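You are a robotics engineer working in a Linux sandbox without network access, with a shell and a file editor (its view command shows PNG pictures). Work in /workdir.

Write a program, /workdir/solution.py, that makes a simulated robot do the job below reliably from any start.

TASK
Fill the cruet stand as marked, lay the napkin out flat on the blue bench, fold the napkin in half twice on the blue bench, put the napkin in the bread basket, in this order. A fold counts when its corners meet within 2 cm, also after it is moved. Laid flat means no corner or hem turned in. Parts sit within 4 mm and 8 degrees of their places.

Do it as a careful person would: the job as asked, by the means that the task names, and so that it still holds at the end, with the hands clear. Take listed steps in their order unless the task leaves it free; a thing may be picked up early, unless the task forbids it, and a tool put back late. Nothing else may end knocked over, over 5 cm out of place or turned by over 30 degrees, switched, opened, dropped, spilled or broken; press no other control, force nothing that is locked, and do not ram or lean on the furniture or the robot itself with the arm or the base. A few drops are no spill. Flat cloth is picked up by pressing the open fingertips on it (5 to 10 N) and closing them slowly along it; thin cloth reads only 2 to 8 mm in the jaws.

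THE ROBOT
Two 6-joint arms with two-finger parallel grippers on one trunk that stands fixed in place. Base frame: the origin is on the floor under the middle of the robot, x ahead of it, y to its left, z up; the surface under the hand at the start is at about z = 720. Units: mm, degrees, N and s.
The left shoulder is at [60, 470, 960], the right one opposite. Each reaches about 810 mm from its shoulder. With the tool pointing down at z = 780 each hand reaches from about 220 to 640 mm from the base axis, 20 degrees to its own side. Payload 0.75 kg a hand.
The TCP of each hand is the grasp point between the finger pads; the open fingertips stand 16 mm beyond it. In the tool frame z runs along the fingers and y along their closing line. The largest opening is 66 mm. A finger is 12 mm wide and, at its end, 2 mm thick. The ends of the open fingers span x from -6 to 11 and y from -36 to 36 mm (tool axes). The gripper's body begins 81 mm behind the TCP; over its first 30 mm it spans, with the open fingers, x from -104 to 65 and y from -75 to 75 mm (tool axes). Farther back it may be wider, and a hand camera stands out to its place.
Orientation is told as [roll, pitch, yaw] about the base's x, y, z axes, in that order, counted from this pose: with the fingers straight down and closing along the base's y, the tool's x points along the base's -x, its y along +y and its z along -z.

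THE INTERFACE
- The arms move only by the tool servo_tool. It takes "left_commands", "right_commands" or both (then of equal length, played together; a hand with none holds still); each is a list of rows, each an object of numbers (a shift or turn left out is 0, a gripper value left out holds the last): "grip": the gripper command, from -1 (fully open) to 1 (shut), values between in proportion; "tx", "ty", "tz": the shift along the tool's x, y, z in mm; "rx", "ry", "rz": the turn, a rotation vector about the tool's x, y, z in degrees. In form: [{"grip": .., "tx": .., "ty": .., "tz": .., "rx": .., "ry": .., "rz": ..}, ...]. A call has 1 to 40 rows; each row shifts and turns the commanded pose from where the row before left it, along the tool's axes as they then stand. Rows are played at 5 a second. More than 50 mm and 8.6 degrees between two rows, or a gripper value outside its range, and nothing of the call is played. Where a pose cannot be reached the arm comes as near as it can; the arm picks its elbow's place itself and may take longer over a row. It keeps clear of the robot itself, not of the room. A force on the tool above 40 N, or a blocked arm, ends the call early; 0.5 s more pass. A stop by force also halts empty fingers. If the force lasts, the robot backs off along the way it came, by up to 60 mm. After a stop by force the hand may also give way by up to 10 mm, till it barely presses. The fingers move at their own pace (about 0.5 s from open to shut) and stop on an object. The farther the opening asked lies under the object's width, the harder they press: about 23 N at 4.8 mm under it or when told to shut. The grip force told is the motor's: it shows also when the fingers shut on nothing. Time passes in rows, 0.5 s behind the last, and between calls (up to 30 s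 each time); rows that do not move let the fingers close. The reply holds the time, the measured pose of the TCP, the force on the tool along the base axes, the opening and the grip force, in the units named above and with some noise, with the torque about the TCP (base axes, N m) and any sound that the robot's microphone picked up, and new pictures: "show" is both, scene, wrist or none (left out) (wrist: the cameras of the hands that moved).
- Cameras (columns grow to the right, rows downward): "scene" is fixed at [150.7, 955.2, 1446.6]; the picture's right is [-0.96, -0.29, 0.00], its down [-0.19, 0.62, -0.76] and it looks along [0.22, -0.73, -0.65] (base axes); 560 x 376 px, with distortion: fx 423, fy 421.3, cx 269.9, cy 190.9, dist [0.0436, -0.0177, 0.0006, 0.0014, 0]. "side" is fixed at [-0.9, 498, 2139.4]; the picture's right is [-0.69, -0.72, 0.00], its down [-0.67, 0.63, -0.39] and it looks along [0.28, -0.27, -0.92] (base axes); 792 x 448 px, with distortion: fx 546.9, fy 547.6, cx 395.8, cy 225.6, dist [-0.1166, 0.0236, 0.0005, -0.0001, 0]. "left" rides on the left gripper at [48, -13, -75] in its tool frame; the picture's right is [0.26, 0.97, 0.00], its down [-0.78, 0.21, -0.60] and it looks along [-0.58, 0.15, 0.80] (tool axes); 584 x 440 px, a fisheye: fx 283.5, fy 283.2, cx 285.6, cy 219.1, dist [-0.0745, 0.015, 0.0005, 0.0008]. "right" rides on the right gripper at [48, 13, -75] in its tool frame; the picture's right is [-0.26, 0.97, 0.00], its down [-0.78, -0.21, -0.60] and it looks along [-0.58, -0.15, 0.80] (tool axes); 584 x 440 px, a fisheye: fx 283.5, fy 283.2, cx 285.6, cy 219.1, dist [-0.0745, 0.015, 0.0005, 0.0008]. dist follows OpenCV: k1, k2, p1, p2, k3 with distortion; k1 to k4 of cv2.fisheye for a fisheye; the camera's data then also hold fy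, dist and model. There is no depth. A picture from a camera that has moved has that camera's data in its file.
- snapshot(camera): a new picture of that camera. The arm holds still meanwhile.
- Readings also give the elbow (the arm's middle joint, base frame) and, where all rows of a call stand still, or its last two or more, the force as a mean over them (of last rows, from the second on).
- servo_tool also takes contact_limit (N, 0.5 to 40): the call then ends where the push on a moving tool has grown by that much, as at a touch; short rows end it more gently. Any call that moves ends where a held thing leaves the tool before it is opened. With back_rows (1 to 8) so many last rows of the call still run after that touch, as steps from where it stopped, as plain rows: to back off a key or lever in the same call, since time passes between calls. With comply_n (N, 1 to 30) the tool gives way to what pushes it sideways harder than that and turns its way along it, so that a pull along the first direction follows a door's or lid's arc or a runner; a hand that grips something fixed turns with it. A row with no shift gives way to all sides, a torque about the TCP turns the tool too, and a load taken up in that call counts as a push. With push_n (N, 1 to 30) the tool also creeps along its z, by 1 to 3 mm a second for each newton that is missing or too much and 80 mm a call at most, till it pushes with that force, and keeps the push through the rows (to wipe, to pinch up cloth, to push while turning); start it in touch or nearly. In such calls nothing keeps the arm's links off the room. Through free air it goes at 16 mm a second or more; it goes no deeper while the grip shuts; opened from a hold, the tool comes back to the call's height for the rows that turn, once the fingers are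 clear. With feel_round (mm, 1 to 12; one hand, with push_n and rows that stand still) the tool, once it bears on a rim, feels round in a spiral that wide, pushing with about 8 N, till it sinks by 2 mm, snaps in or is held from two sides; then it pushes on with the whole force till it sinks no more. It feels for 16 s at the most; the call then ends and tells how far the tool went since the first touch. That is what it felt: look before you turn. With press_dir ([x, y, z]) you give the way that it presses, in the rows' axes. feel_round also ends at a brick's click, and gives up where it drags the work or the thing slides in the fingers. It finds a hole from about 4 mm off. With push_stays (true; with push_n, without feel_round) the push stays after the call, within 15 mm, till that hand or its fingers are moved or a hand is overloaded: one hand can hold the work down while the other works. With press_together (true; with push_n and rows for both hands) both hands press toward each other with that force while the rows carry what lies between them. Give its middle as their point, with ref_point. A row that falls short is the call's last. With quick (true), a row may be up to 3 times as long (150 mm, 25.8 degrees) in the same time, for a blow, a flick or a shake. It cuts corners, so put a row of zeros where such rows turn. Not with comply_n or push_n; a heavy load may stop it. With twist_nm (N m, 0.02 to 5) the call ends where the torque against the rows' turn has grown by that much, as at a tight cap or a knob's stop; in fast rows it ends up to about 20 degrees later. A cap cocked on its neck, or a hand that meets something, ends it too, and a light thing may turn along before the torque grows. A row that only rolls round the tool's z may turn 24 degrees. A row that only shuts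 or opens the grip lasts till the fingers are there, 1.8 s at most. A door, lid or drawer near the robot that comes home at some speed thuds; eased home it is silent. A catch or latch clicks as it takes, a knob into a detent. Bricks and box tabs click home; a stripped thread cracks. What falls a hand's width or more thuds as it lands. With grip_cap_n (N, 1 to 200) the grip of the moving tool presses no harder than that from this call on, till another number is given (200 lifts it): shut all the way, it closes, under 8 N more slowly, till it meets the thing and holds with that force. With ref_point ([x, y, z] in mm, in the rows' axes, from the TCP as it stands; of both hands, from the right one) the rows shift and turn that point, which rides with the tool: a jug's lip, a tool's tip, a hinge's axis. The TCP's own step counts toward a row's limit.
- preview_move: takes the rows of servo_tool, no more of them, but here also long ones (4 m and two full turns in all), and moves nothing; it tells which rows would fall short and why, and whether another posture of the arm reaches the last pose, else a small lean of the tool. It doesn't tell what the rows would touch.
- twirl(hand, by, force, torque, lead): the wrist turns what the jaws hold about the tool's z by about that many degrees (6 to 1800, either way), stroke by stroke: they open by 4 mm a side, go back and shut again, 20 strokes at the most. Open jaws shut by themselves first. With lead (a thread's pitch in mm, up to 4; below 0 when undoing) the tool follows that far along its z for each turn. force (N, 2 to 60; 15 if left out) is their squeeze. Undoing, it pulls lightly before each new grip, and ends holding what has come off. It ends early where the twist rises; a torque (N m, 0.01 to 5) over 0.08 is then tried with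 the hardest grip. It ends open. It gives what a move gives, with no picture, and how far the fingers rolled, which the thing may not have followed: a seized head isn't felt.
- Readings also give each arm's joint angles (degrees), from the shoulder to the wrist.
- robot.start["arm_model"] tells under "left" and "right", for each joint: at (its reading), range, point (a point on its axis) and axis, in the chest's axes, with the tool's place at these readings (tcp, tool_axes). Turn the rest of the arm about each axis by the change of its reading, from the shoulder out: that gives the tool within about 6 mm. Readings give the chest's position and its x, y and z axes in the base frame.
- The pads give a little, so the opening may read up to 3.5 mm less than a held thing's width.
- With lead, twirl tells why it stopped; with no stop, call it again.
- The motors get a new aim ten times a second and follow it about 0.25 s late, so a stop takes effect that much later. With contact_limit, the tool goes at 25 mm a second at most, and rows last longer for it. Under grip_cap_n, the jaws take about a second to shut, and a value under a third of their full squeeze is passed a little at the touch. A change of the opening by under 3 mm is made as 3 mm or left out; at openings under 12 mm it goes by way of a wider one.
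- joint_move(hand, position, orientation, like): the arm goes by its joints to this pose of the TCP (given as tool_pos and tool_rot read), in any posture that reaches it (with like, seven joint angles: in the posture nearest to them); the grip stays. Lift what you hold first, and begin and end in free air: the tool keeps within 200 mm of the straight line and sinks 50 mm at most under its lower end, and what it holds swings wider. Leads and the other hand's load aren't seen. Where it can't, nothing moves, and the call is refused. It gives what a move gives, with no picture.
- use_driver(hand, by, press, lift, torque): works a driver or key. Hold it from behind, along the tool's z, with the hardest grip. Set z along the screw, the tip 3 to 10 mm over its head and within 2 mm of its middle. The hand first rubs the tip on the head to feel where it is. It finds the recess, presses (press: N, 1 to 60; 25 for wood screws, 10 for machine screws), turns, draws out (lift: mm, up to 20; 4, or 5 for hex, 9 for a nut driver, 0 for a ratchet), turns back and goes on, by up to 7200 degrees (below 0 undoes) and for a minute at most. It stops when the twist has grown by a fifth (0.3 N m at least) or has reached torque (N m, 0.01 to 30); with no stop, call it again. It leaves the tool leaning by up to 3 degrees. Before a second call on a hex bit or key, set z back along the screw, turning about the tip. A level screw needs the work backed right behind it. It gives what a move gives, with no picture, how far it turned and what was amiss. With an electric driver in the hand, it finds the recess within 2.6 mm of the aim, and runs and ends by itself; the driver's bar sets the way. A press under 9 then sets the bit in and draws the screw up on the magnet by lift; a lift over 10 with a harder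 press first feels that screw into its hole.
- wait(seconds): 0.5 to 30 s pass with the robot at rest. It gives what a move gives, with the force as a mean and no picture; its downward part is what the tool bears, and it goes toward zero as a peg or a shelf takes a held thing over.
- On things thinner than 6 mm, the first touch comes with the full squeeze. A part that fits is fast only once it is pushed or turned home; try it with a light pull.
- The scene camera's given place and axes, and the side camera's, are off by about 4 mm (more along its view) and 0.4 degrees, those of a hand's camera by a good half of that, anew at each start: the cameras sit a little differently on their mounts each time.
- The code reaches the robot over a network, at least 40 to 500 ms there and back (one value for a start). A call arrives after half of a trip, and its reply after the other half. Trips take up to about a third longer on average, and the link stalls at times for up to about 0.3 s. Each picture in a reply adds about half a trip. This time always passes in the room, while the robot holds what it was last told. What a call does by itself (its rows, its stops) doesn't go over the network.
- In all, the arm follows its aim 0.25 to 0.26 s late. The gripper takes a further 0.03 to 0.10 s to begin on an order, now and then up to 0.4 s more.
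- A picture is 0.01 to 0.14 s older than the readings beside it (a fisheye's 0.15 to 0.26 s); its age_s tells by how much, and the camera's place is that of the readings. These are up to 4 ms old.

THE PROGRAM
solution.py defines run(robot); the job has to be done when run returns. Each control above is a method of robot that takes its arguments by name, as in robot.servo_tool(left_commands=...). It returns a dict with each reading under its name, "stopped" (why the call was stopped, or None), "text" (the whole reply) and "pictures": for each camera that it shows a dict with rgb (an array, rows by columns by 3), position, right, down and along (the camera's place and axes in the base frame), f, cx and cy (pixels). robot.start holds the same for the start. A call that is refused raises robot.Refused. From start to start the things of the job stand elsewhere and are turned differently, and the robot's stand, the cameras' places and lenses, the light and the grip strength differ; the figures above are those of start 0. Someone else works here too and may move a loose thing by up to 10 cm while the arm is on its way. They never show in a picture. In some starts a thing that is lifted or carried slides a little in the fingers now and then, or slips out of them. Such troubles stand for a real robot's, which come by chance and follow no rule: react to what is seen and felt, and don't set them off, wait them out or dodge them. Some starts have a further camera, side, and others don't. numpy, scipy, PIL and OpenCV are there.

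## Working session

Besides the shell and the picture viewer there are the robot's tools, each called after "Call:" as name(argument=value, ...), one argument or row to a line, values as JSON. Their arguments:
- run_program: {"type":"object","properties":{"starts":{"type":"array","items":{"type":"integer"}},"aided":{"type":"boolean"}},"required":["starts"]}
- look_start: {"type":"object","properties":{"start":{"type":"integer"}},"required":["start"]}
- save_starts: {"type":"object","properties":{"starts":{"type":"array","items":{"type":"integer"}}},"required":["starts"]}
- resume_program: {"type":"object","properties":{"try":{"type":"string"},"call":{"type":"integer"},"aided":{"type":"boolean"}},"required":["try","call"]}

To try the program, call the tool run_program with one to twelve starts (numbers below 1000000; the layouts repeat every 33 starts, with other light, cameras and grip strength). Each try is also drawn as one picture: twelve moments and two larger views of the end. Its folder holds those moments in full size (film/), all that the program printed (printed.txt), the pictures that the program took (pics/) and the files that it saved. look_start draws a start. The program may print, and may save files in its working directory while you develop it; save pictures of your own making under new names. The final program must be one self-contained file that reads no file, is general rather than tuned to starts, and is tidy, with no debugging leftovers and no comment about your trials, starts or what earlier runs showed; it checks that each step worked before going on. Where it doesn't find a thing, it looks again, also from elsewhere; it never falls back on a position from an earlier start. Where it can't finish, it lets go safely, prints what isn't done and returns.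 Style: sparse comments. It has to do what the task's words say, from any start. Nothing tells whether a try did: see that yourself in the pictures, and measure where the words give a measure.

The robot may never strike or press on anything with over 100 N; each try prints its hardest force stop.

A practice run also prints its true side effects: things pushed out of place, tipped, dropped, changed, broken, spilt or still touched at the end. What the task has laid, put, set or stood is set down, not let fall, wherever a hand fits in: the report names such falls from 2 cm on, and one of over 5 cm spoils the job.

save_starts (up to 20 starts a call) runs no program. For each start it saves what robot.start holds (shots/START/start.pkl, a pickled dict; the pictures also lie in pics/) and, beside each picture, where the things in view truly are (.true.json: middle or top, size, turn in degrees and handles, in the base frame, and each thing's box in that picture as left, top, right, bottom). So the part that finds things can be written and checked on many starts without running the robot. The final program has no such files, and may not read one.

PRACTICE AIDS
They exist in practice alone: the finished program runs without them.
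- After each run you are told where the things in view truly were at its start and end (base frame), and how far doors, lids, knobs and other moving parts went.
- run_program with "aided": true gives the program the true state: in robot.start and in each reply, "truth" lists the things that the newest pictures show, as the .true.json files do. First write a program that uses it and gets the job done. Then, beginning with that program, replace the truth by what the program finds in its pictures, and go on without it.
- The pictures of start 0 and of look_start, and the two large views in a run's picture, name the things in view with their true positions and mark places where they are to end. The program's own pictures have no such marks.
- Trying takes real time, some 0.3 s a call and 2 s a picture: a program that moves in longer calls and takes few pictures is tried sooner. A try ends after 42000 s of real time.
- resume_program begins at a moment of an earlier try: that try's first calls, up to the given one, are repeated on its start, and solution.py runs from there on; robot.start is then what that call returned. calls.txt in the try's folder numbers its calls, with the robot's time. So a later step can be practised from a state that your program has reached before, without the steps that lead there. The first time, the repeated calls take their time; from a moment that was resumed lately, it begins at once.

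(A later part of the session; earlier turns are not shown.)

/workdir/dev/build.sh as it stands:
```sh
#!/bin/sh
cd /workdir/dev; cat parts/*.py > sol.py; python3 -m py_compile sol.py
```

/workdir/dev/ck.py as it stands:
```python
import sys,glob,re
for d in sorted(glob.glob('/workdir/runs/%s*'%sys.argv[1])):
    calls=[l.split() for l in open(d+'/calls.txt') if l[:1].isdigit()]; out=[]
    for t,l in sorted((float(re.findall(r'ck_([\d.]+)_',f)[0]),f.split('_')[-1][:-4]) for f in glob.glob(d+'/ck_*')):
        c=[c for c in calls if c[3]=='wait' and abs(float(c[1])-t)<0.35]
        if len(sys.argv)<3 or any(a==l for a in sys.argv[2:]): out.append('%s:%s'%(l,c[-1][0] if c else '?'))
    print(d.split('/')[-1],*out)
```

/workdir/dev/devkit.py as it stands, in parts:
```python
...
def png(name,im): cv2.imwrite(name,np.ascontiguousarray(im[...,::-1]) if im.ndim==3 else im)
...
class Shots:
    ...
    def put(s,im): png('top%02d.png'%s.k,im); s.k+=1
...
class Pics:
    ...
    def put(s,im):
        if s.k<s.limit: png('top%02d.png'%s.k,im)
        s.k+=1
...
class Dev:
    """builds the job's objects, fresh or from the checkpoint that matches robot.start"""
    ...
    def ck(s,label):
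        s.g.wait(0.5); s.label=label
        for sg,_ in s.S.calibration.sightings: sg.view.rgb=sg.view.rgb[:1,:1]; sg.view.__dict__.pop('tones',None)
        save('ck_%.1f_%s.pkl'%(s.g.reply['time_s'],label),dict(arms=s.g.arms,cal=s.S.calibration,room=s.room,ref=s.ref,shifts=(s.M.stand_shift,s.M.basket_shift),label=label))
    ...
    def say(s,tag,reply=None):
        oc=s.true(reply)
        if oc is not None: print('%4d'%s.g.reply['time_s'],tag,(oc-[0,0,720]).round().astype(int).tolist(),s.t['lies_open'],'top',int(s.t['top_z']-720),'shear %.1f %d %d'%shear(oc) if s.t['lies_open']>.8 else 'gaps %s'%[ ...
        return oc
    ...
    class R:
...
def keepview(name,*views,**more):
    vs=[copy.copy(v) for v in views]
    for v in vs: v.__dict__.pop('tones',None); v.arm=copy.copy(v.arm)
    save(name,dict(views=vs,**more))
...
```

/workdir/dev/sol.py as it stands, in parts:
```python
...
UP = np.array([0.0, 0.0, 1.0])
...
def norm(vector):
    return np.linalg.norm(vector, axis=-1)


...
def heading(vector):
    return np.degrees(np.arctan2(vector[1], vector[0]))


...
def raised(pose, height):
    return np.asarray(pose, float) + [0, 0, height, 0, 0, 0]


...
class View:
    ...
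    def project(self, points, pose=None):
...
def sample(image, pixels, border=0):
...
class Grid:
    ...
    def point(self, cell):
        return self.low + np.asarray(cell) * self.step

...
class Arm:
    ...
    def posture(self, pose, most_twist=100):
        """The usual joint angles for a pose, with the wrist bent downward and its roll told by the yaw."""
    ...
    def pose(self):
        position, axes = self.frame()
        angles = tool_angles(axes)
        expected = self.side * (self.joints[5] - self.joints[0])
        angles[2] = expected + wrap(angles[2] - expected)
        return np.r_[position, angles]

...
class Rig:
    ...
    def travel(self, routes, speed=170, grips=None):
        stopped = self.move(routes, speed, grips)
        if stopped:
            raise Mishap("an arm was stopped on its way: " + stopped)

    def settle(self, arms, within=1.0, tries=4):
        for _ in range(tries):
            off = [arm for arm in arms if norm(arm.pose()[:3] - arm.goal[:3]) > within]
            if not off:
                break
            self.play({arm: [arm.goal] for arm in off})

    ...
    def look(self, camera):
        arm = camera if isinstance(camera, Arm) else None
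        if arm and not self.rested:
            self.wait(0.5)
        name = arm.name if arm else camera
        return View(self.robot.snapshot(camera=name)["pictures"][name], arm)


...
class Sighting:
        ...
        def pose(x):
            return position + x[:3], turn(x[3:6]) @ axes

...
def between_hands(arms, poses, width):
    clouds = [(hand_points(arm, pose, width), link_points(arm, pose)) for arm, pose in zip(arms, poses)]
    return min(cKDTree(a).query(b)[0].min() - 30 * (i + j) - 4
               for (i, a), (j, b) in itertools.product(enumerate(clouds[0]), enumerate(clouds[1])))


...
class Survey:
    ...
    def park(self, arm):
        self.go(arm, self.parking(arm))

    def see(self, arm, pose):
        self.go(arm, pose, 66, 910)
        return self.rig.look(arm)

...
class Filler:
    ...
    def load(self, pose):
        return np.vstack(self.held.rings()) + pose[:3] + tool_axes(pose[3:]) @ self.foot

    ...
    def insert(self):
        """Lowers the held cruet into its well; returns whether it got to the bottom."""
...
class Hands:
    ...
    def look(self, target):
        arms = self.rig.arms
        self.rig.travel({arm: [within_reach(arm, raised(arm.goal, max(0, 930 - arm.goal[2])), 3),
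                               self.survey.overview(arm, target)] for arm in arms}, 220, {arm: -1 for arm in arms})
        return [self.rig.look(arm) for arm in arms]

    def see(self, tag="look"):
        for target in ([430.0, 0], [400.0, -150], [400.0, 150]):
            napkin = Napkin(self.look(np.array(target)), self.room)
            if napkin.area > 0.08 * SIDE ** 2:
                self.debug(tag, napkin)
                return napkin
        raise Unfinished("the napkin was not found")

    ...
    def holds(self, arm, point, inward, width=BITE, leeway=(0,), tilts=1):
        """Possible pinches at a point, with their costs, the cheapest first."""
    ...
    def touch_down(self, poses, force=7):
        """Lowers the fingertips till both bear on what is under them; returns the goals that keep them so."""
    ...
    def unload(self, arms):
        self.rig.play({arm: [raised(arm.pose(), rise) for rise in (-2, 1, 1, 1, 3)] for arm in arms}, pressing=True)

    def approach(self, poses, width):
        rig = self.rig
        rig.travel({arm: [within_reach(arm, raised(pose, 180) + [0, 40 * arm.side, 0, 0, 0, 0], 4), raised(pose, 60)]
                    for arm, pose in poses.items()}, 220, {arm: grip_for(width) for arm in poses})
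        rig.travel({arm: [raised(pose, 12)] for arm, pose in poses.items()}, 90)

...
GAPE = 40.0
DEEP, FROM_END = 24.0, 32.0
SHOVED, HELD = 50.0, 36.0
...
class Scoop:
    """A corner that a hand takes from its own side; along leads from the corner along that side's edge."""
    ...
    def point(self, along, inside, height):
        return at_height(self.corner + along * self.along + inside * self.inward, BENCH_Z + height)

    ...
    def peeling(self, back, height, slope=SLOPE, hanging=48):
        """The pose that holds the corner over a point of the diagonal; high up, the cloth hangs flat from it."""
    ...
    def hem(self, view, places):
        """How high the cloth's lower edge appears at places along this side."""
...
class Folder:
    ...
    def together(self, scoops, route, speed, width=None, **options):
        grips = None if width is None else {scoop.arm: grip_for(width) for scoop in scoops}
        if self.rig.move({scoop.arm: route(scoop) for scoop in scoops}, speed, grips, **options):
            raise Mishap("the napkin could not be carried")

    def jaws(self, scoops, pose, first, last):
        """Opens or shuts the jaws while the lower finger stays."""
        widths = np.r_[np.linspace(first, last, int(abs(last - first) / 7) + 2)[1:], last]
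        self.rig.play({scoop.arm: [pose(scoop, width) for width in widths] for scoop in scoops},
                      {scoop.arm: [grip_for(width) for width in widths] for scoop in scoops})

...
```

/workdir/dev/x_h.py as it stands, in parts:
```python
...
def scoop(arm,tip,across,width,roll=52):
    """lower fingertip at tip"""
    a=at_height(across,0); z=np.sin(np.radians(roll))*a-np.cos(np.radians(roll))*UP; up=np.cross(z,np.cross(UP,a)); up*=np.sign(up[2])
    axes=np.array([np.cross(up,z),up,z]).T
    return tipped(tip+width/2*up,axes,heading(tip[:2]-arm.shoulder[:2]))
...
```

View /workdir/dev/o.png

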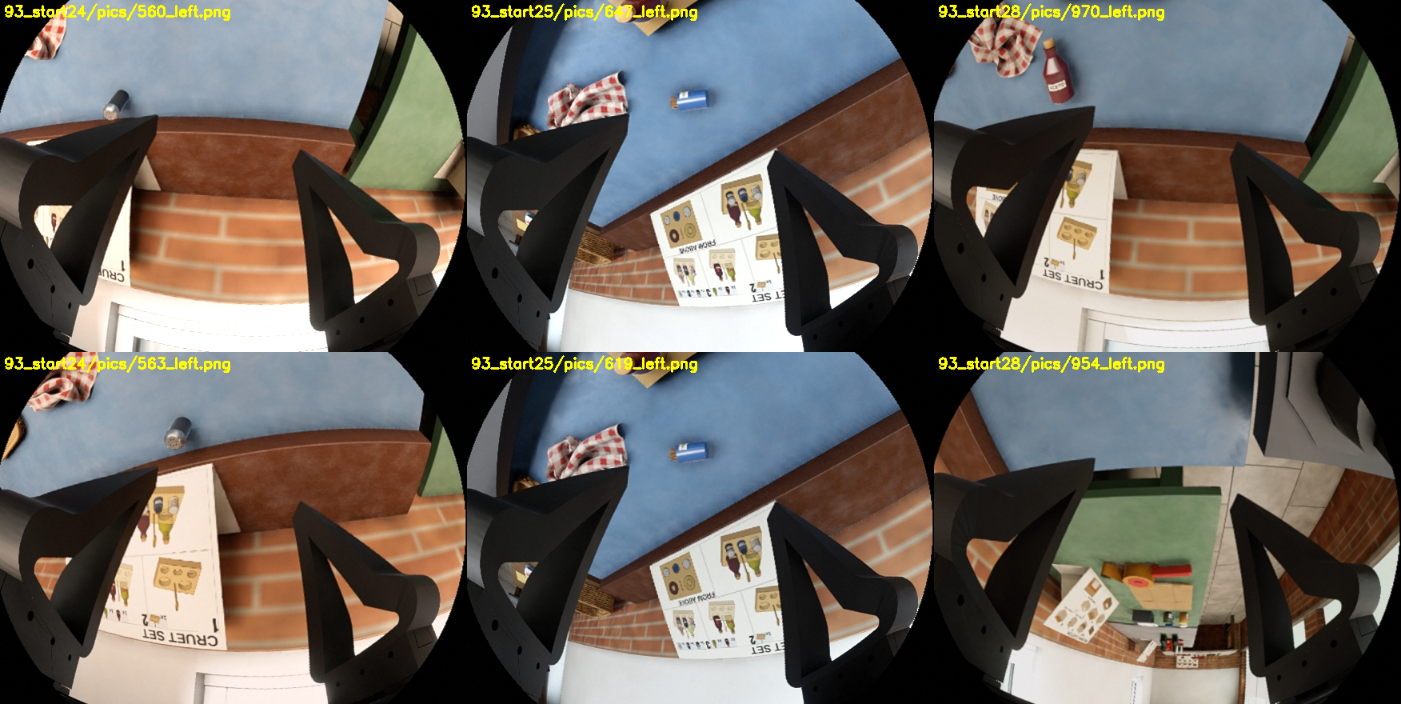

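```bash
cd /workdir/dev; cat > tops.py <<'EOF'
"""tops.py cols size RUN:k,k ... : the numbered topNN.png pictures"""
import sys,cv2,numpy as np,os
if os.path.exists('/workdir/dev/o.png'): os.remove('/workdir/dev/o.png')
ims=[]; cols=int(sys.argv[1]); size=int(sys.argv[2])
for a in sys.argv[3:]:
    r,ks=a.split(':')
    for k in ks.split(','):
        im=cv2.imread('/workdir/runs/%s/top%02d.png'%(r,int(k)))
        ims.append(cv2.resize(im,(size,size),interpolation=cv2.INTER_AREA))
ims+=[ims[0]*0]*(-len(ims)%cols)
cv2.imwrite('/workdir/dev/o.png',np.vstack([np.hstack(ims[k:k+cols]) for k in range(0,len(ims),cols)]))
EOF
python3 tops.py 4 370 093_start19:13,14,15,16,29,30,31,32 093_start27:17,18,20,21 && ls -la o.png
```

```text
-rw-r--r-- 1 agent agent 2008320 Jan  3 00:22 o.png
```

View /workdir/dev/o.png

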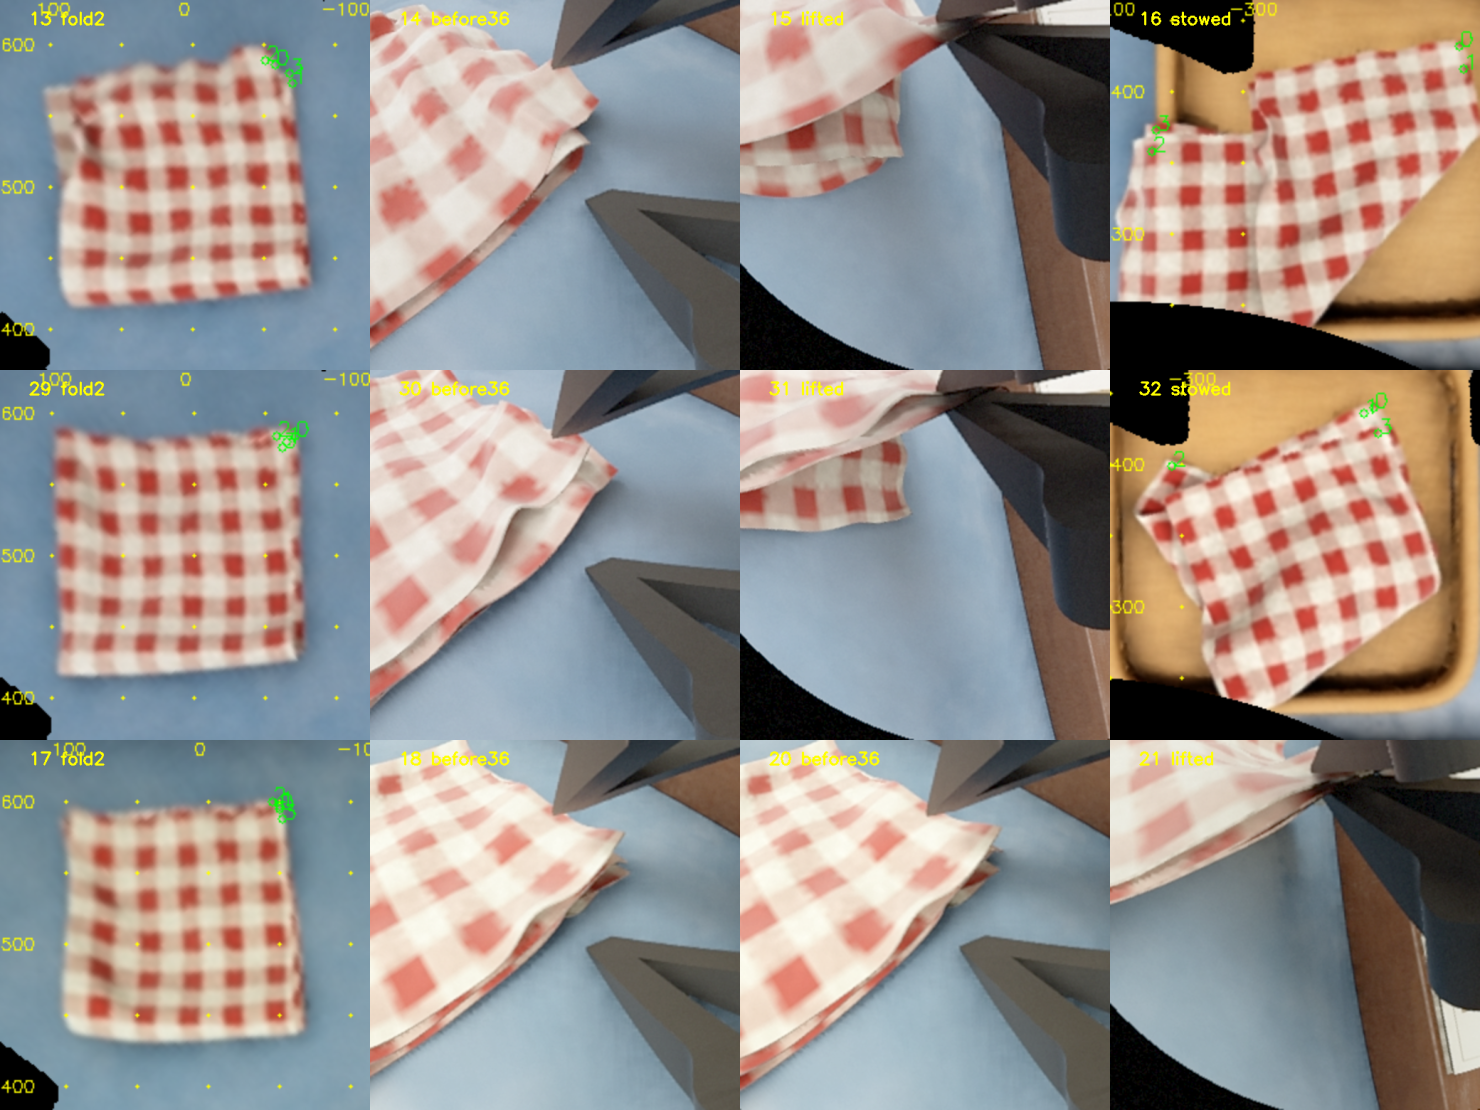

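```bash
cd /workdir/dev; python3 ck.py 093 fold1 fold2 | cut -c1-300; cat parts/30_room.py | sed -n 1,167p
```

```text
093_start19
093_start22
093_start24
093_start25
093_start27
093_start28


# ---------------------------------------------------------------- clearance

TIP = 16.0
TOUCH_Z = BENCH_Z + 3
DECK_EDGE, DECK_TOP = 181.0, 838.0
PEDESTAL_RADIUS, PEDESTAL_TOP = 105.0, 920.0
BASKET_HALF, BASKET_FLOOR, BASKET_RIM = 125.0, BENCH_Z + 6, BENCH_Z + 30


def box_surface(x, y, z, step):
    axes = [np.linspace(a, b, int(abs(b - a) / step) + 2) for a, b in (x, y, z)]
    points = np.stack(np.meshgrid(*axes, indexing="ij"), -1)
    inner = np.zeros(points.shape[:3], bool)
    inner[1:-1, 1:-1, 1:-1] = True
    return points[~inner]


@functools.lru_cache(None)
def hand_shape(side, width):
    """Points on the gripper in the tool frame."""
    parts = [box_surface((-28, 25), (-75, 75), (-97, -72), 14),
             box_surface((25, 65), (-26 * side, 0), (-92, -68), 14),
             box_surface((-117, -40), (-28, 28), (-137, -93), 16),
             box_surface((-40, 25), (-25, 25), (-225, -97), 20)]
    for sign, z in itertools.product((1, -1), np.linspace(-72, TIP, 12)):
        low, high, thick = (np.interp(z, (-72, -50, -25, 0, TIP), values)
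                            for values in ((-28, -24, -17, -8, -6), (28, 28, 20, 13, 11), (24, 22, 15, 8, 3)))
        parts.append([[x, sign * (width / 2 + y), z] for x in np.linspace(low, high, 4) for y in (0, thick)])
    return np.vstack(parts)


def hand_points(arm, pose, width):
    return hand_shape(arm.side, int(width)) @ tool_axes(pose[3:]).T + pose[:3]


def link_points(arm, pose):
    """Points along the middles of the forearm and the upper arm."""
    q = arm.posture(pose)[0] + arm.errors[:6]
    elbow = arm.shoulder + arm.upper * (about_z(-arm.side * q[0]) @ about_y(q[1] + arm.crank))[:, 2]
    wrist = pose[:3] - arm.hand * tool_axes(pose[3:])[:, 2]
    return np.vstack([np.linspace(wrist, elbow, 12), np.linspace(elbow, arm.shoulder, 8)[1:5]])


def outside(*depths):
    """The distance from a solid, given how far a point lies beyond each of its perpendicular bounds."""
    return (np.sqrt(sum(np.maximum(depth, 0) ** 2 for depth in depths))
            + np.minimum(functools.reduce(np.maximum, depths), 0))


def from_post(points, xy, radius, top):
    return outside(norm(points[..., :2] - xy[:2]) - radius, points[..., 2] - top)


def from_block(points, place, half, top):
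    local = np.abs((points[..., :2] - place[:2]) @ about_z(place[2])[:2, :2]) - half
    return outside(local[..., 0], local[..., 1], points[..., 2] - top)


def from_deck(points):
    return outside(points[..., 0] - DECK_EDGE, points[..., 2] - DECK_TOP, DECK_TOP - 52 - points[..., 2])


def from_stand(points, stand):
    local = (points - on_stand(stand, np.r_[HANDLE, 0])) @ about_z(stand[2])
    ring = outside(np.abs(local[..., 0]) - 3, norm(local[..., 1:] - [0, HANDLE_TOP - 21 - STAND_TOP]) - 22)
    return np.minimum.reduce([from_block(points, stand, STAND_HALF, STAND_TOP), ring,
                              from_post(points, on_stand(stand, np.r_[HANDLE, 0]), 4, HANDLE_TOP - 20)])


class Room:
    """What is known to stand on and around the bench."""

    def __init__(self, calibration):
        self.calibration = calibration
        self.ledge, self.basket, self.loose, self.seated = None, None, {}, []

    @property
    def stand(self):
        return self.calibration.stand

    def seat(self, cruet, stand=None):
        return at_height(on_stand(self.stand if stand is None else stand, cruet.well), WELL_FLOOR)

    def feet(self, stand=None):
        return {**self.loose, **{cruet: self.seat(cruet, stand) for cruet in self.seated}}

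    def hidden(self, view, margin=6, but=None, stand=None):
        """Where a picture shows fingers or cruets."""
        mask = blind(view, margin)
        for cruet, foot in self.feet(stand).items():
            for rings in cruet.rings(2) if cruet is not but else ():
                points = rings + foot
                points[:, 2] = np.maximum(points[:, 2], STAND_TOP if cruet in self.seated else 0)
                paint_hull(mask, view, points)
        return mask

    def in_basket(self, points, margin=0):
        return from_block(at_height(points, 0), self.basket, BASKET_HALF, 2000).max() < -margin

    @property
    def front(self):
        return max(self.ledge[0] - 540, DECK_EDGE)

    def before_ledge(self, points):
        return self.ledge[0] + self.ledge[1] * points[..., 1] - points[..., 0]

    def gap(self, points, without=()):
        """How far each point is from the nearest thing, the bench's top aside."""
        z, gaps = points[..., 2], [from_deck(points)]
        if self.ledge:
            gaps.append(self.before_ledge(points) - 4 + 0.6 * np.maximum(z - BENCH_Z - 60, 0))
        if self.basket is not None and "basket" not in without:
            gaps.append(np.maximum(from_block(points, self.basket, BASKET_HALF, BASKET_RIM),
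                                   -from_block(points, self.basket, BASKET_HALF - 14, 2000)))
        if "stand" not in without:
            gaps.append(from_stand(points, self.stand))
        for cruet, foot in self.feet().items():
            if cruet not in without:
                apart = norm(points[..., :2] - foot[:2])
                gaps += [outside(apart - radius, z - foot[2] - top) for radius, top in cruet.steps]
        return np.minimum.reduce(gaps)

    def clearance(self, arm, pose, width, without=()):
        points = hand_points(arm, pose, width)
        body = points[(points - pose[:3]) @ tool_axes(pose[3:])[:, 2] < -25]
        position, axes = arm.forward(arm.posture(pose)[0])
        told = hand_shape(arm.side, int(width)) @ axes.T + position  # the robot guards itself by its readings
        return min(self.gap(points, without).min(), body[:, 2].min() - BENCH_Z, from_deck(told).min() + 4,
                   from_post(told, arm.shoulder, PEDESTAL_RADIUS, PEDESTAL_TOP).min() - 2,
                   self.gap(link_points(arm, pose), without).min() - 30)


def between_hands(arms, poses, width):
    clouds = [(hand_points(arm, pose, width), link_points(arm, pose)) for arm, pose in zip(arms, poses)]
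    return min(cKDTree(a).query(b)[0].min() - 30 * (i + j) - 4
               for (i, a), (j, b) in itertools.product(enumerate(clouds[0]), enumerate(clouds[1])))


def tip_of(pose):
    return pose[:3] + TIP * tool_axes(pose[3:])[:, 2]


def tipped(tip, axes, yaw):
    """The pose with the fingertips at a point, its yaw near the given one."""
    angles = tool_angles(axes)
    angles[2] = yaw + wrap(angles[2] - yaw)
    return np.r_[tip - TIP * axes[:, 2], angles]


def leaned(arm, pose, spare=14):
    """The pose, leaning outward about the fingertips as far as the reach asks."""
    tip, axes = tip_of(pose), tool_axes(pose[3:])
    hinge = np.cross(unit(np.r_[tip[:2] - arm.shoulder[:2], 0]), UP)
    best = (-999, pose)
    for tilt in range(0, 46 if tip[2] < BENCH_Z + 60 else 76, 3):
        moved = tipped(tip, turn(tilt * hinge) @ axes, pose[5])
        room = arm.posture(moved)[1]
        if room > (spare if tip[2] > BENCH_Z + 120 else 5):
            return moved
        best = max(best, (room - tilt / 10, moved), key=lambda entry: entry[0])
    return best[1]


def leaning(arm, tip, yaw):
    return leaned(arm, tipped(tip, tool_axes([0, 0, yaw]), yaw))
```

```bash
cd /workdir/dev; cat parts/50_survey.py parts/52_mover.py
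```

```text
# ---------------------------------------------------------------- looking around

def camera_on_tool(arm):
    """The hand camera's place, and the middle of its free field of view, in the tool frame."""
    return np.array([48.0, -13.0 * arm.side, -75.0]), unit([-0.2, 0.05 * arm.side, 0.98])


def viewpoint(arm, target, yaw, slant, distance):
    """The pose from which the hand's camera sees the target along a ray that leans toward yaw."""
    place, ray = camera_on_tool(arm)
    angles = np.array([0.0, 11.5 - slant, yaw])
    return np.r_[np.asarray(target) - tool_axes(angles) @ (place + distance * ray), angles]


def aimed(arm, wrist, target, roll):
    """The pose with the wrist at this point and the camera on the target, rolled about its line of sight."""
    place, axes = camera_on_tool(arm)[0] + [0, 0, arm.hand], TOOL_DOWN
    for _ in range(8):
        line = unit(target - wrist - axes @ place)
        yaw = heading((target - wrist)[:2])
        level = about_z(yaw) @ about_y(11.5 - np.degrees(np.arctan2(line[:2] @ toward(yaw), -line[2])))
        axes = turn(roll * line) @ level @ TOOL_DOWN
    return np.r_[wrist + arm.hand * axes[:, 2], tool_angles(axes)]


def in_reach(arm, poses, spare=8):
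    return all(arm.posture(pose)[1] > spare for pose in np.atleast_2d(poses))


class Survey:
    """Finds the things and calibrates the arms on the stand."""

    def __init__(self, rig):
        self.rig, self.calibration = rig, Calibration(rig.arms)
        self.room = Room(self.calibration)

    def parking(self, arm):
        return np.array([380, arm.side * 520, 1080, 0, 0, 0.0])

    def go(self, arm, pose, width=None, floor=930):
        """To a pose by a way that leads over everything on the bench."""
        route = [pose]
        if arm.goal[2] < floor - 5:
            route.insert(0, within_reach(arm, raised(arm.goal, floor - arm.goal[2]), 3))
        if pose[2] < floor - 5:
            route.insert(-1, within_reach(arm, raised(pose, floor - pose[2]), 3))
        self.rig.travel({arm: route}, 220, width and {arm: grip_for(width)})

    def park(self, arm):
        self.go(arm, self.parking(arm))

    def see(self, arm, pose):
        self.go(arm, pose, 66, 910)
        return self.rig.look(arm)

    def see_stand(self, view, around=None):
        around = self.room.stand if around is None else around
        sighting = sight_stand(view, around, self.room.hidden(view, stand=around))
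        if sighting:
            self.calibration.add(sighting)
        return sighting

    def find_stand(self, around=None):
        left, around = self.rig.left, self.room.stand if around is None else around
        places = [(320, 330), (320, 130), (320, 530), (500, 330), (500, 130), (500, 530)]
        for x, y in ([] if around is None else [np.maximum(around[:2], (300, 0))]) + places:
            view = self.see(left, within_reach(left, viewpoint(left, [x, y, STAND_TOP], 0, 11.5 + (x - 320) / 12, 400)))
            if self.see_stand(view, around):
                return view
        raise Unfinished("the cruet stand was not found")

    def calibrate(self, arm, poses, wanted):
        """Sees the stand in several postures."""
        views, seen = [], 0
        for pose in poses:
            if seen < wanted and in_reach(arm, pose, 8):
                views.append(self.see(arm, pose))
                seen += self.see_stand(views[-1]) is not None
        if seen < 4:
            raise Unfinished("the %s hand could not see the cruet stand" % arm.name)
        return views

    def middle(self):
        return on_stand(self.calibration.stand, np.zeros(3))

    def near_poses(self, arm):
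        for yaw, slant, distance in [(80, 30, 300), (140, 15, 280), (20, 0, 270), (-60, 35, 320), (-120, 25, 300),
                                     (-170, 35, 380), (-90, 5, 270), (-30, 20, 300), (40, 20, 300)]:
            options = [viewpoint(arm, self.middle(), yaw, slant + more, distance + farther)
                       for farther in range(0, 301, 30) for more in (0, 8, 16, 24, -10)]
            yield from [pose for pose in options if in_reach(arm, pose, 15) and pose[2] > 915 and pose[0] > 215][:1]

    def far_poses(self, arm):
        for azimuth, radius, z, roll in [(62, 540, 1130, 0), (68, 560, 1080, 40), (52, 560, 1090, 30),
                                         (45, 550, 1080, -25), (55, 500, 1170, -45), (66, 560, 1070, -30),
                                         (66, 500, 1200, 20), (56, 570, 1060, 0), (60, 530, 1140, 45)]:
            wrist = np.r_[arm.shoulder[:2] + radius * toward(azimuth), z]
            yield aimed(arm, wrist, self.middle(), roll)

    def overview(self, arm, target):
        line = target[:2] - arm.shoulder[:2]
        radius = np.clip(norm(line) - 200, 220, 510)
        wrist = arm.shoulder + np.r_[radius * unit(line), min(330, np.sqrt(580 ** 2 - radius ** 2))]
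        return aimed(arm, wrist, at_height(arm.shoulder[:2] + max(norm(line) - 50, radius + 30) * unit(line), BENCH_Z), 0)

    def sweep(self, shift=0):
        """Pictures of the bench around the stand."""
        left, views = self.rig.left, []
        for x, across, yaw in [(400, 160, 30), (560, 130, 0), (620, -130, -15), (450, -170, -45)]:
            target = [x - shift / 2, self.room.stand[1] + across + np.sign(across) * shift, BENCH_Z]
            pose = viewpoint(left, target, yaw + shift / 4, 28, 400)
            views.append(self.see(left, within_reach(left, np.r_[max(pose[0], 290), pose[1:]])))
        return views

    def see_basket(self):
        right, room = self.rig.right, self.room
        views = []
        for target in ([] if room.basket is None else [room.basket[:2]]) + [
                np.array([x, room.stand[1] + across]) for x, across in ((380, -580), (420, -440), (360, -720))]:
            views.append(self.see(right, self.overview(right, target)))
            found = find_basket(views[-2:], target)
            if found is not None:
                room.basket = found
                return views
        raise Unfinished("the bread basket was not found")

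    def begin(self):
        """Calibrates both arms and finds the stand, the ledge and the basket; returns the left hand's pictures."""
        (left, right), room = self.rig.arms, self.room
        self.park(right)
        views = [self.find_stand()]
        views += self.calibrate(left, self.near_poses(left), 7)
        for _ in range(3):
            places = len(self.calibration.places)
            self.park(left)
            self.calibrate(right, self.far_poses(right), 6)
            self.park(right)
            views.append(self.find_stand())
            if len(self.calibration.places) == places:
                break
            self.calibration.forget(right)
        views = [view.update() for view in views]
        for shift in (0, 80):
            views += self.sweep(shift)
            room.ledge = room.ledge or find_ledge(views[-4:] + self.see_basket())
            if room.ledge:
                self.park(right)
                return views
        raise Unfinished("the end of the bench was not found")


def within_reach(arm, pose, spare=10):
    """The pose, drawn toward the shoulder as far as needed."""
    inward = np.r_[unit(arm.shoulder[:2] - pose[:2]), np.zeros(4)]
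    for back in range(0, 300, 10):
        if in_reach(arm, pose + back * inward, spare):
            return pose + back * inward
    return pose


# ---------------------------------------------------------------- making room on the bench

ZONE = 250.0  # the napkin needs the bench clear this far to each side
LEEWAY = 34.0  # how far from its place the stand may be left


class Mover:
    """Slides the stand and the basket along the bench, and keeps count so that they can be put back."""

    def __init__(self, rig, survey):
        self.rig, self.survey, self.room = rig, survey, survey.room
        self.stand_shift, self.basket_shift = np.zeros(2), np.zeros(2)

    def draw(self, arm, pose, width, step):
        """Grips from above and draws the thing along; returns how far it went in the hand."""
        rig = self.rig
        step = np.r_[step, 0, 0, 0, 0]
        self.survey.go(arm, raised(pose, 50), width)
        rig.travel({arm: [pose]}, 60)
        rig.settle([arm], 1.5, 3)
        rig.set_grip({arm: 1}, 4)
        start = arm.pose()
        print("draw", arm.width, step[:2])
        if 1.5 < arm.width < width - 6:
            rig.move({arm: [raised(pose + step, 1)]}, 45, pressing=True)
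            rig.move({arm: [raised(arm.pose(), -1)]}, 45, pressing=True)
        moved = (arm.pose() - start)[:2]
        rig.set_grip({arm: grip_for(width)}, 4)
        rig.travel({arm: [within_reach(arm, raised(arm.goal, 60), 2)]}, 70)
        return moved

    def slide_stand(self, step):
        arm, room = self.rig.left, self.room
        ring = at_height(on_stand(room.stand, np.r_[HANDLE, 0]), HANDLE_TOP - 8)
        radial = heading(ring - arm.shoulder)
        moved = self.draw(arm, np.r_[ring, 0, 0, radial + (room.stand[2] - radial) % 180 - 90], 24, step)
        self.stand_shift += moved
        self.survey.find_stand(room.stand + np.r_[moved, 0])

    def slide_basket(self, step):
        arm, room = self.rig.right, self.room
        rim = room.basket[:2] + (BASKET_HALF - 7) * toward(room.basket[2] - 90)
        moved = self.draw(arm, np.r_[rim, BASKET_RIM + 2, 0, 0, room.basket[2]], 34, step)
        self.basket_shift += moved
        room.basket = room.basket + np.r_[moved, 0]
        self.survey.see_basket()

    def free_step(self, step):
        """As much of a shift as the stand has room for."""
        room = self.room
        rim = on_stand(room.stand, box_surface((-85, 85), (-70, 70), (0, 0), 15))
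        feet = np.array([foot + np.r_[-cruet.radius, 0, cruet.height - 30] for cruet, foot in room.feet().items()
                         if cruet in room.seated] + [rim[0]])
        points = np.vstack([rim, feet])
        gaps = [room.gap(points + np.r_[share * step, 0], ["stand"] + room.seated).min() for share in np.linspace(0, 1, 21)]
        return step * (np.argmin(np.r_[np.array(gaps) > min(8, gaps[0] - 0.5), False]) - 1) / 20

    def make_room(self):
        room, square = self.room, np.array([[1, 1, 0], [1, -1, 0], [-1, 1, 0], [-1, -1, 0]])
        for _ in range(3):
            lack = ZONE - on_stand(room.stand, square * np.r_[STAND_HALF, 0])[:, 1].min()
            if lack > 15:
                self.slide_stand(self.free_step(np.array([0, lack])))
        for _ in range(3):
            lack = ZONE + room.basket[1] + BASKET_HALF * np.abs(toward(room.basket[2])).sum()
            if lack > 15:
                self.slide_basket(np.array([0, -lack]))

    def put_back(self):
        for _ in range(4):
            if abs(self.basket_shift[1]) > 8:
                self.survey.see_basket()
                self.slide_basket(-self.basket_shift)
        self.survey.park(self.rig.right)
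        for _ in range(4):
            excess = self.stand_shift - [np.clip(self.stand_shift[0], -LEEWAY, LEEWAY), 0]
            if norm(excess) > 8:
                self.survey.find_stand()
                self.slide_stand(self.free_step(-excess))
        self.survey.park(self.rig.left)
        if norm(self.basket_shift) > 45 or norm(self.stand_shift) > 48:
            raise Unfinished("the stand or the basket is not back in its place")
```

```bash
cd /workdir/dev; cat ck.py; python3 ck.py 093 | grep -o "093_start[0-9]*\|fold[12][^ ]* *[0-9]*" | tr '\n' ' '
cat > r1.py <<'EOF'
import sys,glob; sys.path.insert(0,'/workdir/dev')
from devkit import *
d=pickle.load(open(glob.glob('/workdir/runs/093_start19/ck_*fold2.29.pkl')[0],'rb')); L,R=d['arms']
for cx,cy in ((590,-60),(560,-85),(590,-100)):
  for skew in (18,30,45):
    sol.SKEW=skew
    s=Scoop(R,np.array([cx,cy]),np.array([-1.,0]))
    print(cx,cy,skew,[ (round(R.posture(s.pose(a,10,3,40))[1]),R.posture(s.pose(a,10,3,40))[0][3:5].round().tolist()) for a in (170,130,80,36)])
EOF
python3 r1.py
```

```text
import sys,glob,re
for d in sorted(glob.glob('/workdir/runs/%s*'%sys.argv[1])):
    calls=[l.split() for l in open(d+'/calls.txt') if l[:1].isdigit()]; out=[]
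    for t,l in sorted((float(re.findall(r'ck_([\d.]+)_',f)[0]),f.split('_')[-1][:-4]) for f in glob.glob(d+'/ck_*')):
        c=[c for c in calls if c[3]=='wait' and abs(float(c[1])-t)<0.35]
        if len(sys.argv)<3 or any(a==l for a in sys.argv[2:]): out.append('%s:%s'%(l,c[-1][0] if c else '?'))
    print(d.split('/')[-1],*out)
093_start19 fold1.8:447  fold2.13:496  fold1.24:724  fold2.29:774  093_start22 fold1.9:460  fold1.12:489  fold1.15:520  fold2.20:570  093_start24 093_start25 093_start27 fold1.12:599  fold2.17:647  fold2.19:684  093_start28 590 -60 18 [(-22, [122.0, 28.0]), (-10, [110.0, 27.0]), (7, [93.0, 28.0]), (11, [79.0, 30.0])]
590 -60 30 [(-51, [151.0, 23.0]), (-38, [138.0, 21.0]), (-17, [117.0, 19.0]), (4, [96.0, 19.0])]
590 -60 45 [(-84, [-168.0, 22.0]), (-88, [-175.0, 18.0]), (-71, [171.0, 12.0]), (-46, [146.0, 7.0])]
560 -85 18 [(-31, [131.0, 31.0]), (-20, [120.0, 30.0]), (-5, [105.0, 29.0]), (9, [91.0, 30.0])]
560 -85 30 [(-57, [157.0, 29.0]), (-47, [147.0, 26.0]), (-31, [131.0, 23.0]), (-13, [113.0, 21.0])]
560 -85 45 [(-86, [-168.0, 28.0]), (-89, [-175.0, 24.0]), (-75, [175.0, 19.0]), (-61, [161.0, 14.0])]
590 -100 18 [(-22, [122.0, 32.0]), (-11, [111.0, 31.0]), (4, [96.0, 31.0]), (14, [84.0, 33.0])]
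590 -100 30 [(-48, [148.0, 28.0]), (-37, [137.0, 25.0]), (-20, [120.0, 23.0]), (-2, [102.0, 22.0])]
590 -100 45 [(-90, [-176.0, 27.0]), (-76, [176.0, 23.0]), (-63, [163.0, 17.0]), (-45, [145.0, 12.0])]
```

```bash
cd /workdir/dev; cat > x_p.py <<'EOF'
from devkit import *
def side(D,scoop,tag,at):
    v=D.g.look(scoop.arm); r=130; m=np.clip(v.project(scoop.point(at,0,5)),r,[584-r,440-r]).astype(int)
    keepview('side%02d.pkl'%D.k,v,scoop=(scoop.corner,scoop.along))
    im=(255*(v.rgb/255.)**0.6).astype(np.uint8)
    D.put(cv2.resize(np.rot90(im[m[1]-r:m[1]+r,m[0]-r:m[0]+r],-scoop.arm.side),(520,520),interpolation=cv2.INTER_CUBIC),tag)
def run(robot,pin=True):
    D=Dev(robot); g,S,H,K=D.g,D.S,D.H,D.K; L,R=g.arms
    N=H.see('fold2')
    A,C,B,Lc=N.upright; length=norm(B-Lc); s=Scoop(R,Lc,B-Lc); print('length',length)
    if pin:
        p=s.point(length-45,115,0)[:2]
        hold=H.holds(L,p,heading(s.inward),66,(0,15,-15,30,-30))[0][1]
        pose=hold.pose(hold.point,4); print('pin',pose,between_hands((L,R),(pose,s.pose(length-40,DEEP,6,GAPE)),66))
        H.approach({L:pose},66); g.settle([L],2,2); H.touch_down({L:pose},5)
    else: S.park(L)
    n=length+3
    K.together([s],lambda s:[raised(s.pose(n,-30,65,GAPE),130),s.pose(n,-20,65,GAPE),s.pose(n,-14,20,GAPE),s.pose(n,-14,5,GAPE)],150,GAPE)
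    g.settle([R],1.5,3)
    K.together([s],lambda s:[s.pose(n,-14,-4,GAPE)],20,pressing=True)
    floor=s.height(); print('floor',floor)
    side(D,s,'before',length-10)
    K.together([s],lambda s:[s.pose(n,-14,floor+3,GAPE)],30,pressing=True)
    for back,inside,height in ((0,-12,1),(0,-6,.5),(2,0,.5),(5,6,.5),(10,12,1)):
        K.together([s],lambda s:[s.pose(n-back,inside,floor+height,GAPE)],40,pressing=True)
    side(D,s,'in',length-10); D.say('in')
    for back,inside,height in ((18,17,2),(30,21,4)):
        K.together([s],lambda s:[s.pose(n-back,inside,floor+height,GAPE)],40,pressing=True)
    side(D,s,'under',length-30); D.say('under')
    K.together([s],lambda s:[s.pose(90,22,6,GAPE)],50)
    side(D,s,'half',90); D.say('half')
    K.together([s],lambda s:[s.pose(50,22,7,GAPE),s.pose(HELD,DEEP,16,GAPE)],50)
    g.settle([R],2,2)
    side(D,s,'end',HELD); D.say('end')
    K.jaws([s],lambda s,w:s.pose(HELD,DEEP,16,w),GAPE,0); print('clamp',R.width)
    side(D,s,'clamped',HELD); D.say('clamped')
    if pin:
        H.unload([L]); g.travel({L:[raised(L.pose(),70)]}); S.park(L)
    K.together([s],lambda s:[s.peeling(12,45),s.peeling(35,80)],70); print('layers',R.width)
    side(D,s,'lifted',HELD); D.say('lifted'); D.ck('held')
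EOF
cat > ../solution.py <<'EOF'
import sys; sys.path.insert(0,'/workdir/dev')
import x_p
def run(robot): x_p.run(robot)
EOF
./build.sh
```

```text
(no output)
```

Call:
resume_program(
  try="093_start27",
  call=647,
  aided=true,
)

```text
start 27: the program ran to its end; ended at 984 s after 52 calls; force stops 0; side effects: cs basket was pushed out of place; cs napkin is still touched; picture: runs/094_start27/film.png
truly, at the start (base frame, mm): cruet stand middle [307.0, 286.0, 798.0], turned -78.0 degrees; oil flask middle [570.0, 380.0, 783.0], turned -72.0 degrees; vinegar flask middle [462.0, 343.0, 783.0], turned -129.0 degrees; salt shaker middle [309.0, 455.0, 752.0], turned -59.0 degrees; pepper shaker middle [531.0, 202.0, 752.0], turned -9.0 degrees; toothpick pot middle [460.0, 206.0, 753.0], turned -160.0 degrees; napkin middle [415.0, 15.0, 739.0], its own corners [[348.0, 22.0, 725.0], [397.0, -86.0, 723.0], [497.0, 70.0, 743.0], [385.0, 121.0, 722.0]], 27% lying open; blue bench top [390.0, 10.0, 720.0], turned -90.0 degrees; bread basket top [305.0, -310.0, 726.0], turned -90.0 degrees; bread basket middle [305.0, -310.0, 735.0], turned -90.0 degrees
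truly, at the end (base frame, mm): cruet stand middle [308.0, 342.0, 798.0], turned -77.0 degrees; oil flask middle [325.0, 389.0, 791.0], turned -118.0 degrees; vinegar flask middle [344.0, 305.0, 791.0], turned -49.0 degrees; salt shaker middle [259.0, 389.0, 760.0], turned -100.0 degrees; pepper shaker middle [286.0, 280.0, 760.0], turned 14.0 degrees; toothpick pot middle [272.0, 334.0, 761.0], turned -107.0 degrees; napkin middle [505.0, 18.0, 746.0], its own corners [[552.0, -2.0, 828.0], [556.0, -1.0, 827.0], [561.0, 7.0, 822.0], [538.0, -8.0, 829.0]], 18% lying open; blue bench top [390.0, 10.0, 720.0], turned -90.0 degrees; bread basket top [307.0, -375.0, 726.0], turned -90.0 degrees; leaflet middle [769.0, 50.0, 903.0], turned -90.0 degrees; bread basket middle [307.0, -375.0, 735.0], turned -90.0 degrees
 930 pic0 fold2 [[595, -50, 7], [597, -50, 6], [600, -45, 3], [588, -52, 15]] 0.24 top 34 gaps [2, 8, 6, 10, 12, 18]
   seen 0.238 [167. 154. 158. 167.]  [ 6.  4.  1. 10.] [7. 3.] [17, 15, 19, 21] 
length 166.50311
pin [466.   48.1 742.9   0.   -6.    5.9] 2.1003106619166854
floor 0.6341049496821825
 955 in [[596, -50, 6], [597, -50, 5], [600, -45, 3], [587, -52, 15]] 0.23 top 19 gaps [1, 7, 6, 12, 14, 19]
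 959 under [[596, -50, 6], [597, -50, 5], [600, -45, 3], [587, -53, 15]] 0.23 top 27 gaps [1, 7, 6, 13, 14, 19]
 962 half [[597, -48, 6], [598, -48, 5], [601, -44, 3], [588, -51, 16]] 0.23 top 23 gaps [1, 6, 5, 13, 15, 19]
 966 end [[596, -42, 24], [598, -42, 22], [603, -39, 13], [587, -38, 37]] 0.23 top 37 gaps [2, 13, 10, 16, 19, 28]
clamp 2.9
 970 clamped [[592, -46, 22], [594, -47, 17], [600, -40, 13], [581, -48, 32]] 0.23 top 32 gaps [5, 13, 10, 14, 19, 28]
layers 2.9
 981 lifted [[553, -2, 108], [557, -1, 107], [563, 7, 102], [539, -8, 109]] 0.18 top 109 gaps [4, 14, 11, 15, 19, 29]
```

```bash
cd /workdir/dev; python3 tops.py 4 370 094_start27:0,1,2,3,4,5,6,7
```

```text
(no output)
```

View /workdir/dev/o.png

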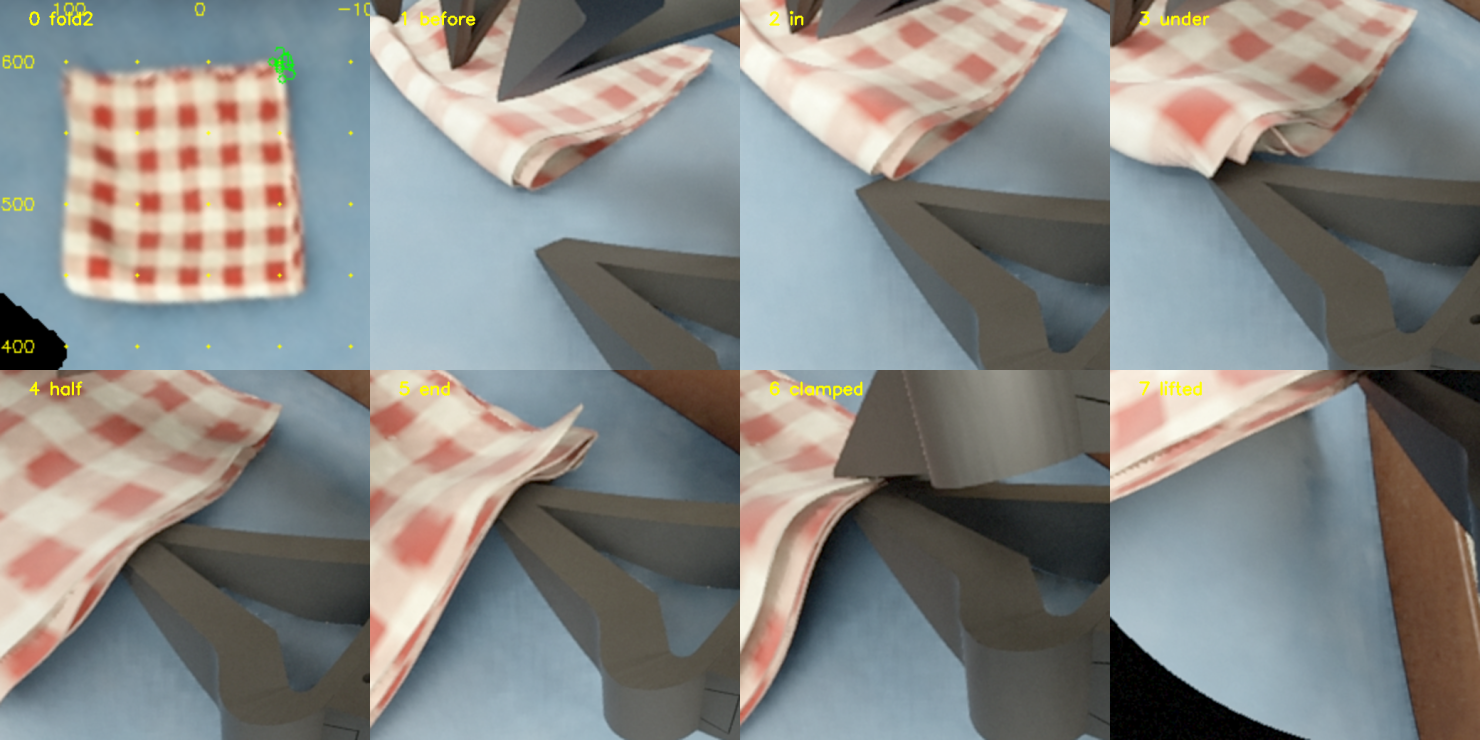

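```bash
cd /workdir/dev; cat > r2.py <<'EOF'
import sys,glob; sys.path.insert(0,'/workdir/dev')
from devkit import *
ims=[]
for f in sys.argv[1:]:
    d=pickle.load(open('/workdir/runs/'+f,'rb')); v=d['views'][0]; s=Scoop(v.arm,*d['scoop'])
    pl=np.arange(200,110,-.15); h=np.arange(35,-15,-.15)
    P=s.point(0,2,0)+pl[None,:,None]*np.r_[s.along,0]+h[:,None,None]*UP
    im=(255*(sample(v.rgb,v.project(P))/255.)**.6).astype(np.uint8).copy()
    for a in range(120,200,10): cv2.putText(im,str(a),(int((200-a)/.15)-12,325),0,.4,(255,255,0),1); cv2.line(im,(int((200-a)/.15),228),(int((200-a)/.15),238),(255,255,0))
    cv2.line(im,(0,233),(600,233),(255,255,0)); ims.append(im)
    print(v.position-s.point(160,0,0), s.hem(v,np.arange(130,180,2.)))
png('o.png',np.hstack(ims))
EOF
python3 r2.py 094_start27/side01.pkl 094_start27/side02.pkl
```

```text
[-67.7 -53.3  85.4] [ 0.5  0.5  1.   1.   1.5  1.5  2.   2.   2.5  2.5  3.   3.   3.   3.5  4.   4.5  5.   5.5  7.   9.  11.  12.5 14.  15.5 18. ]
[-60.6 -27.9  87.3] [  3.5   4.    4.5   5.    6.    6.5 -14.  -14.  -14.  -14.  -14.  -14.  -14.  -14.  -14.  -14.  -14.  -11.   -7.5  -4.   -0.5   3.5   7.   10.5  14. ]
```

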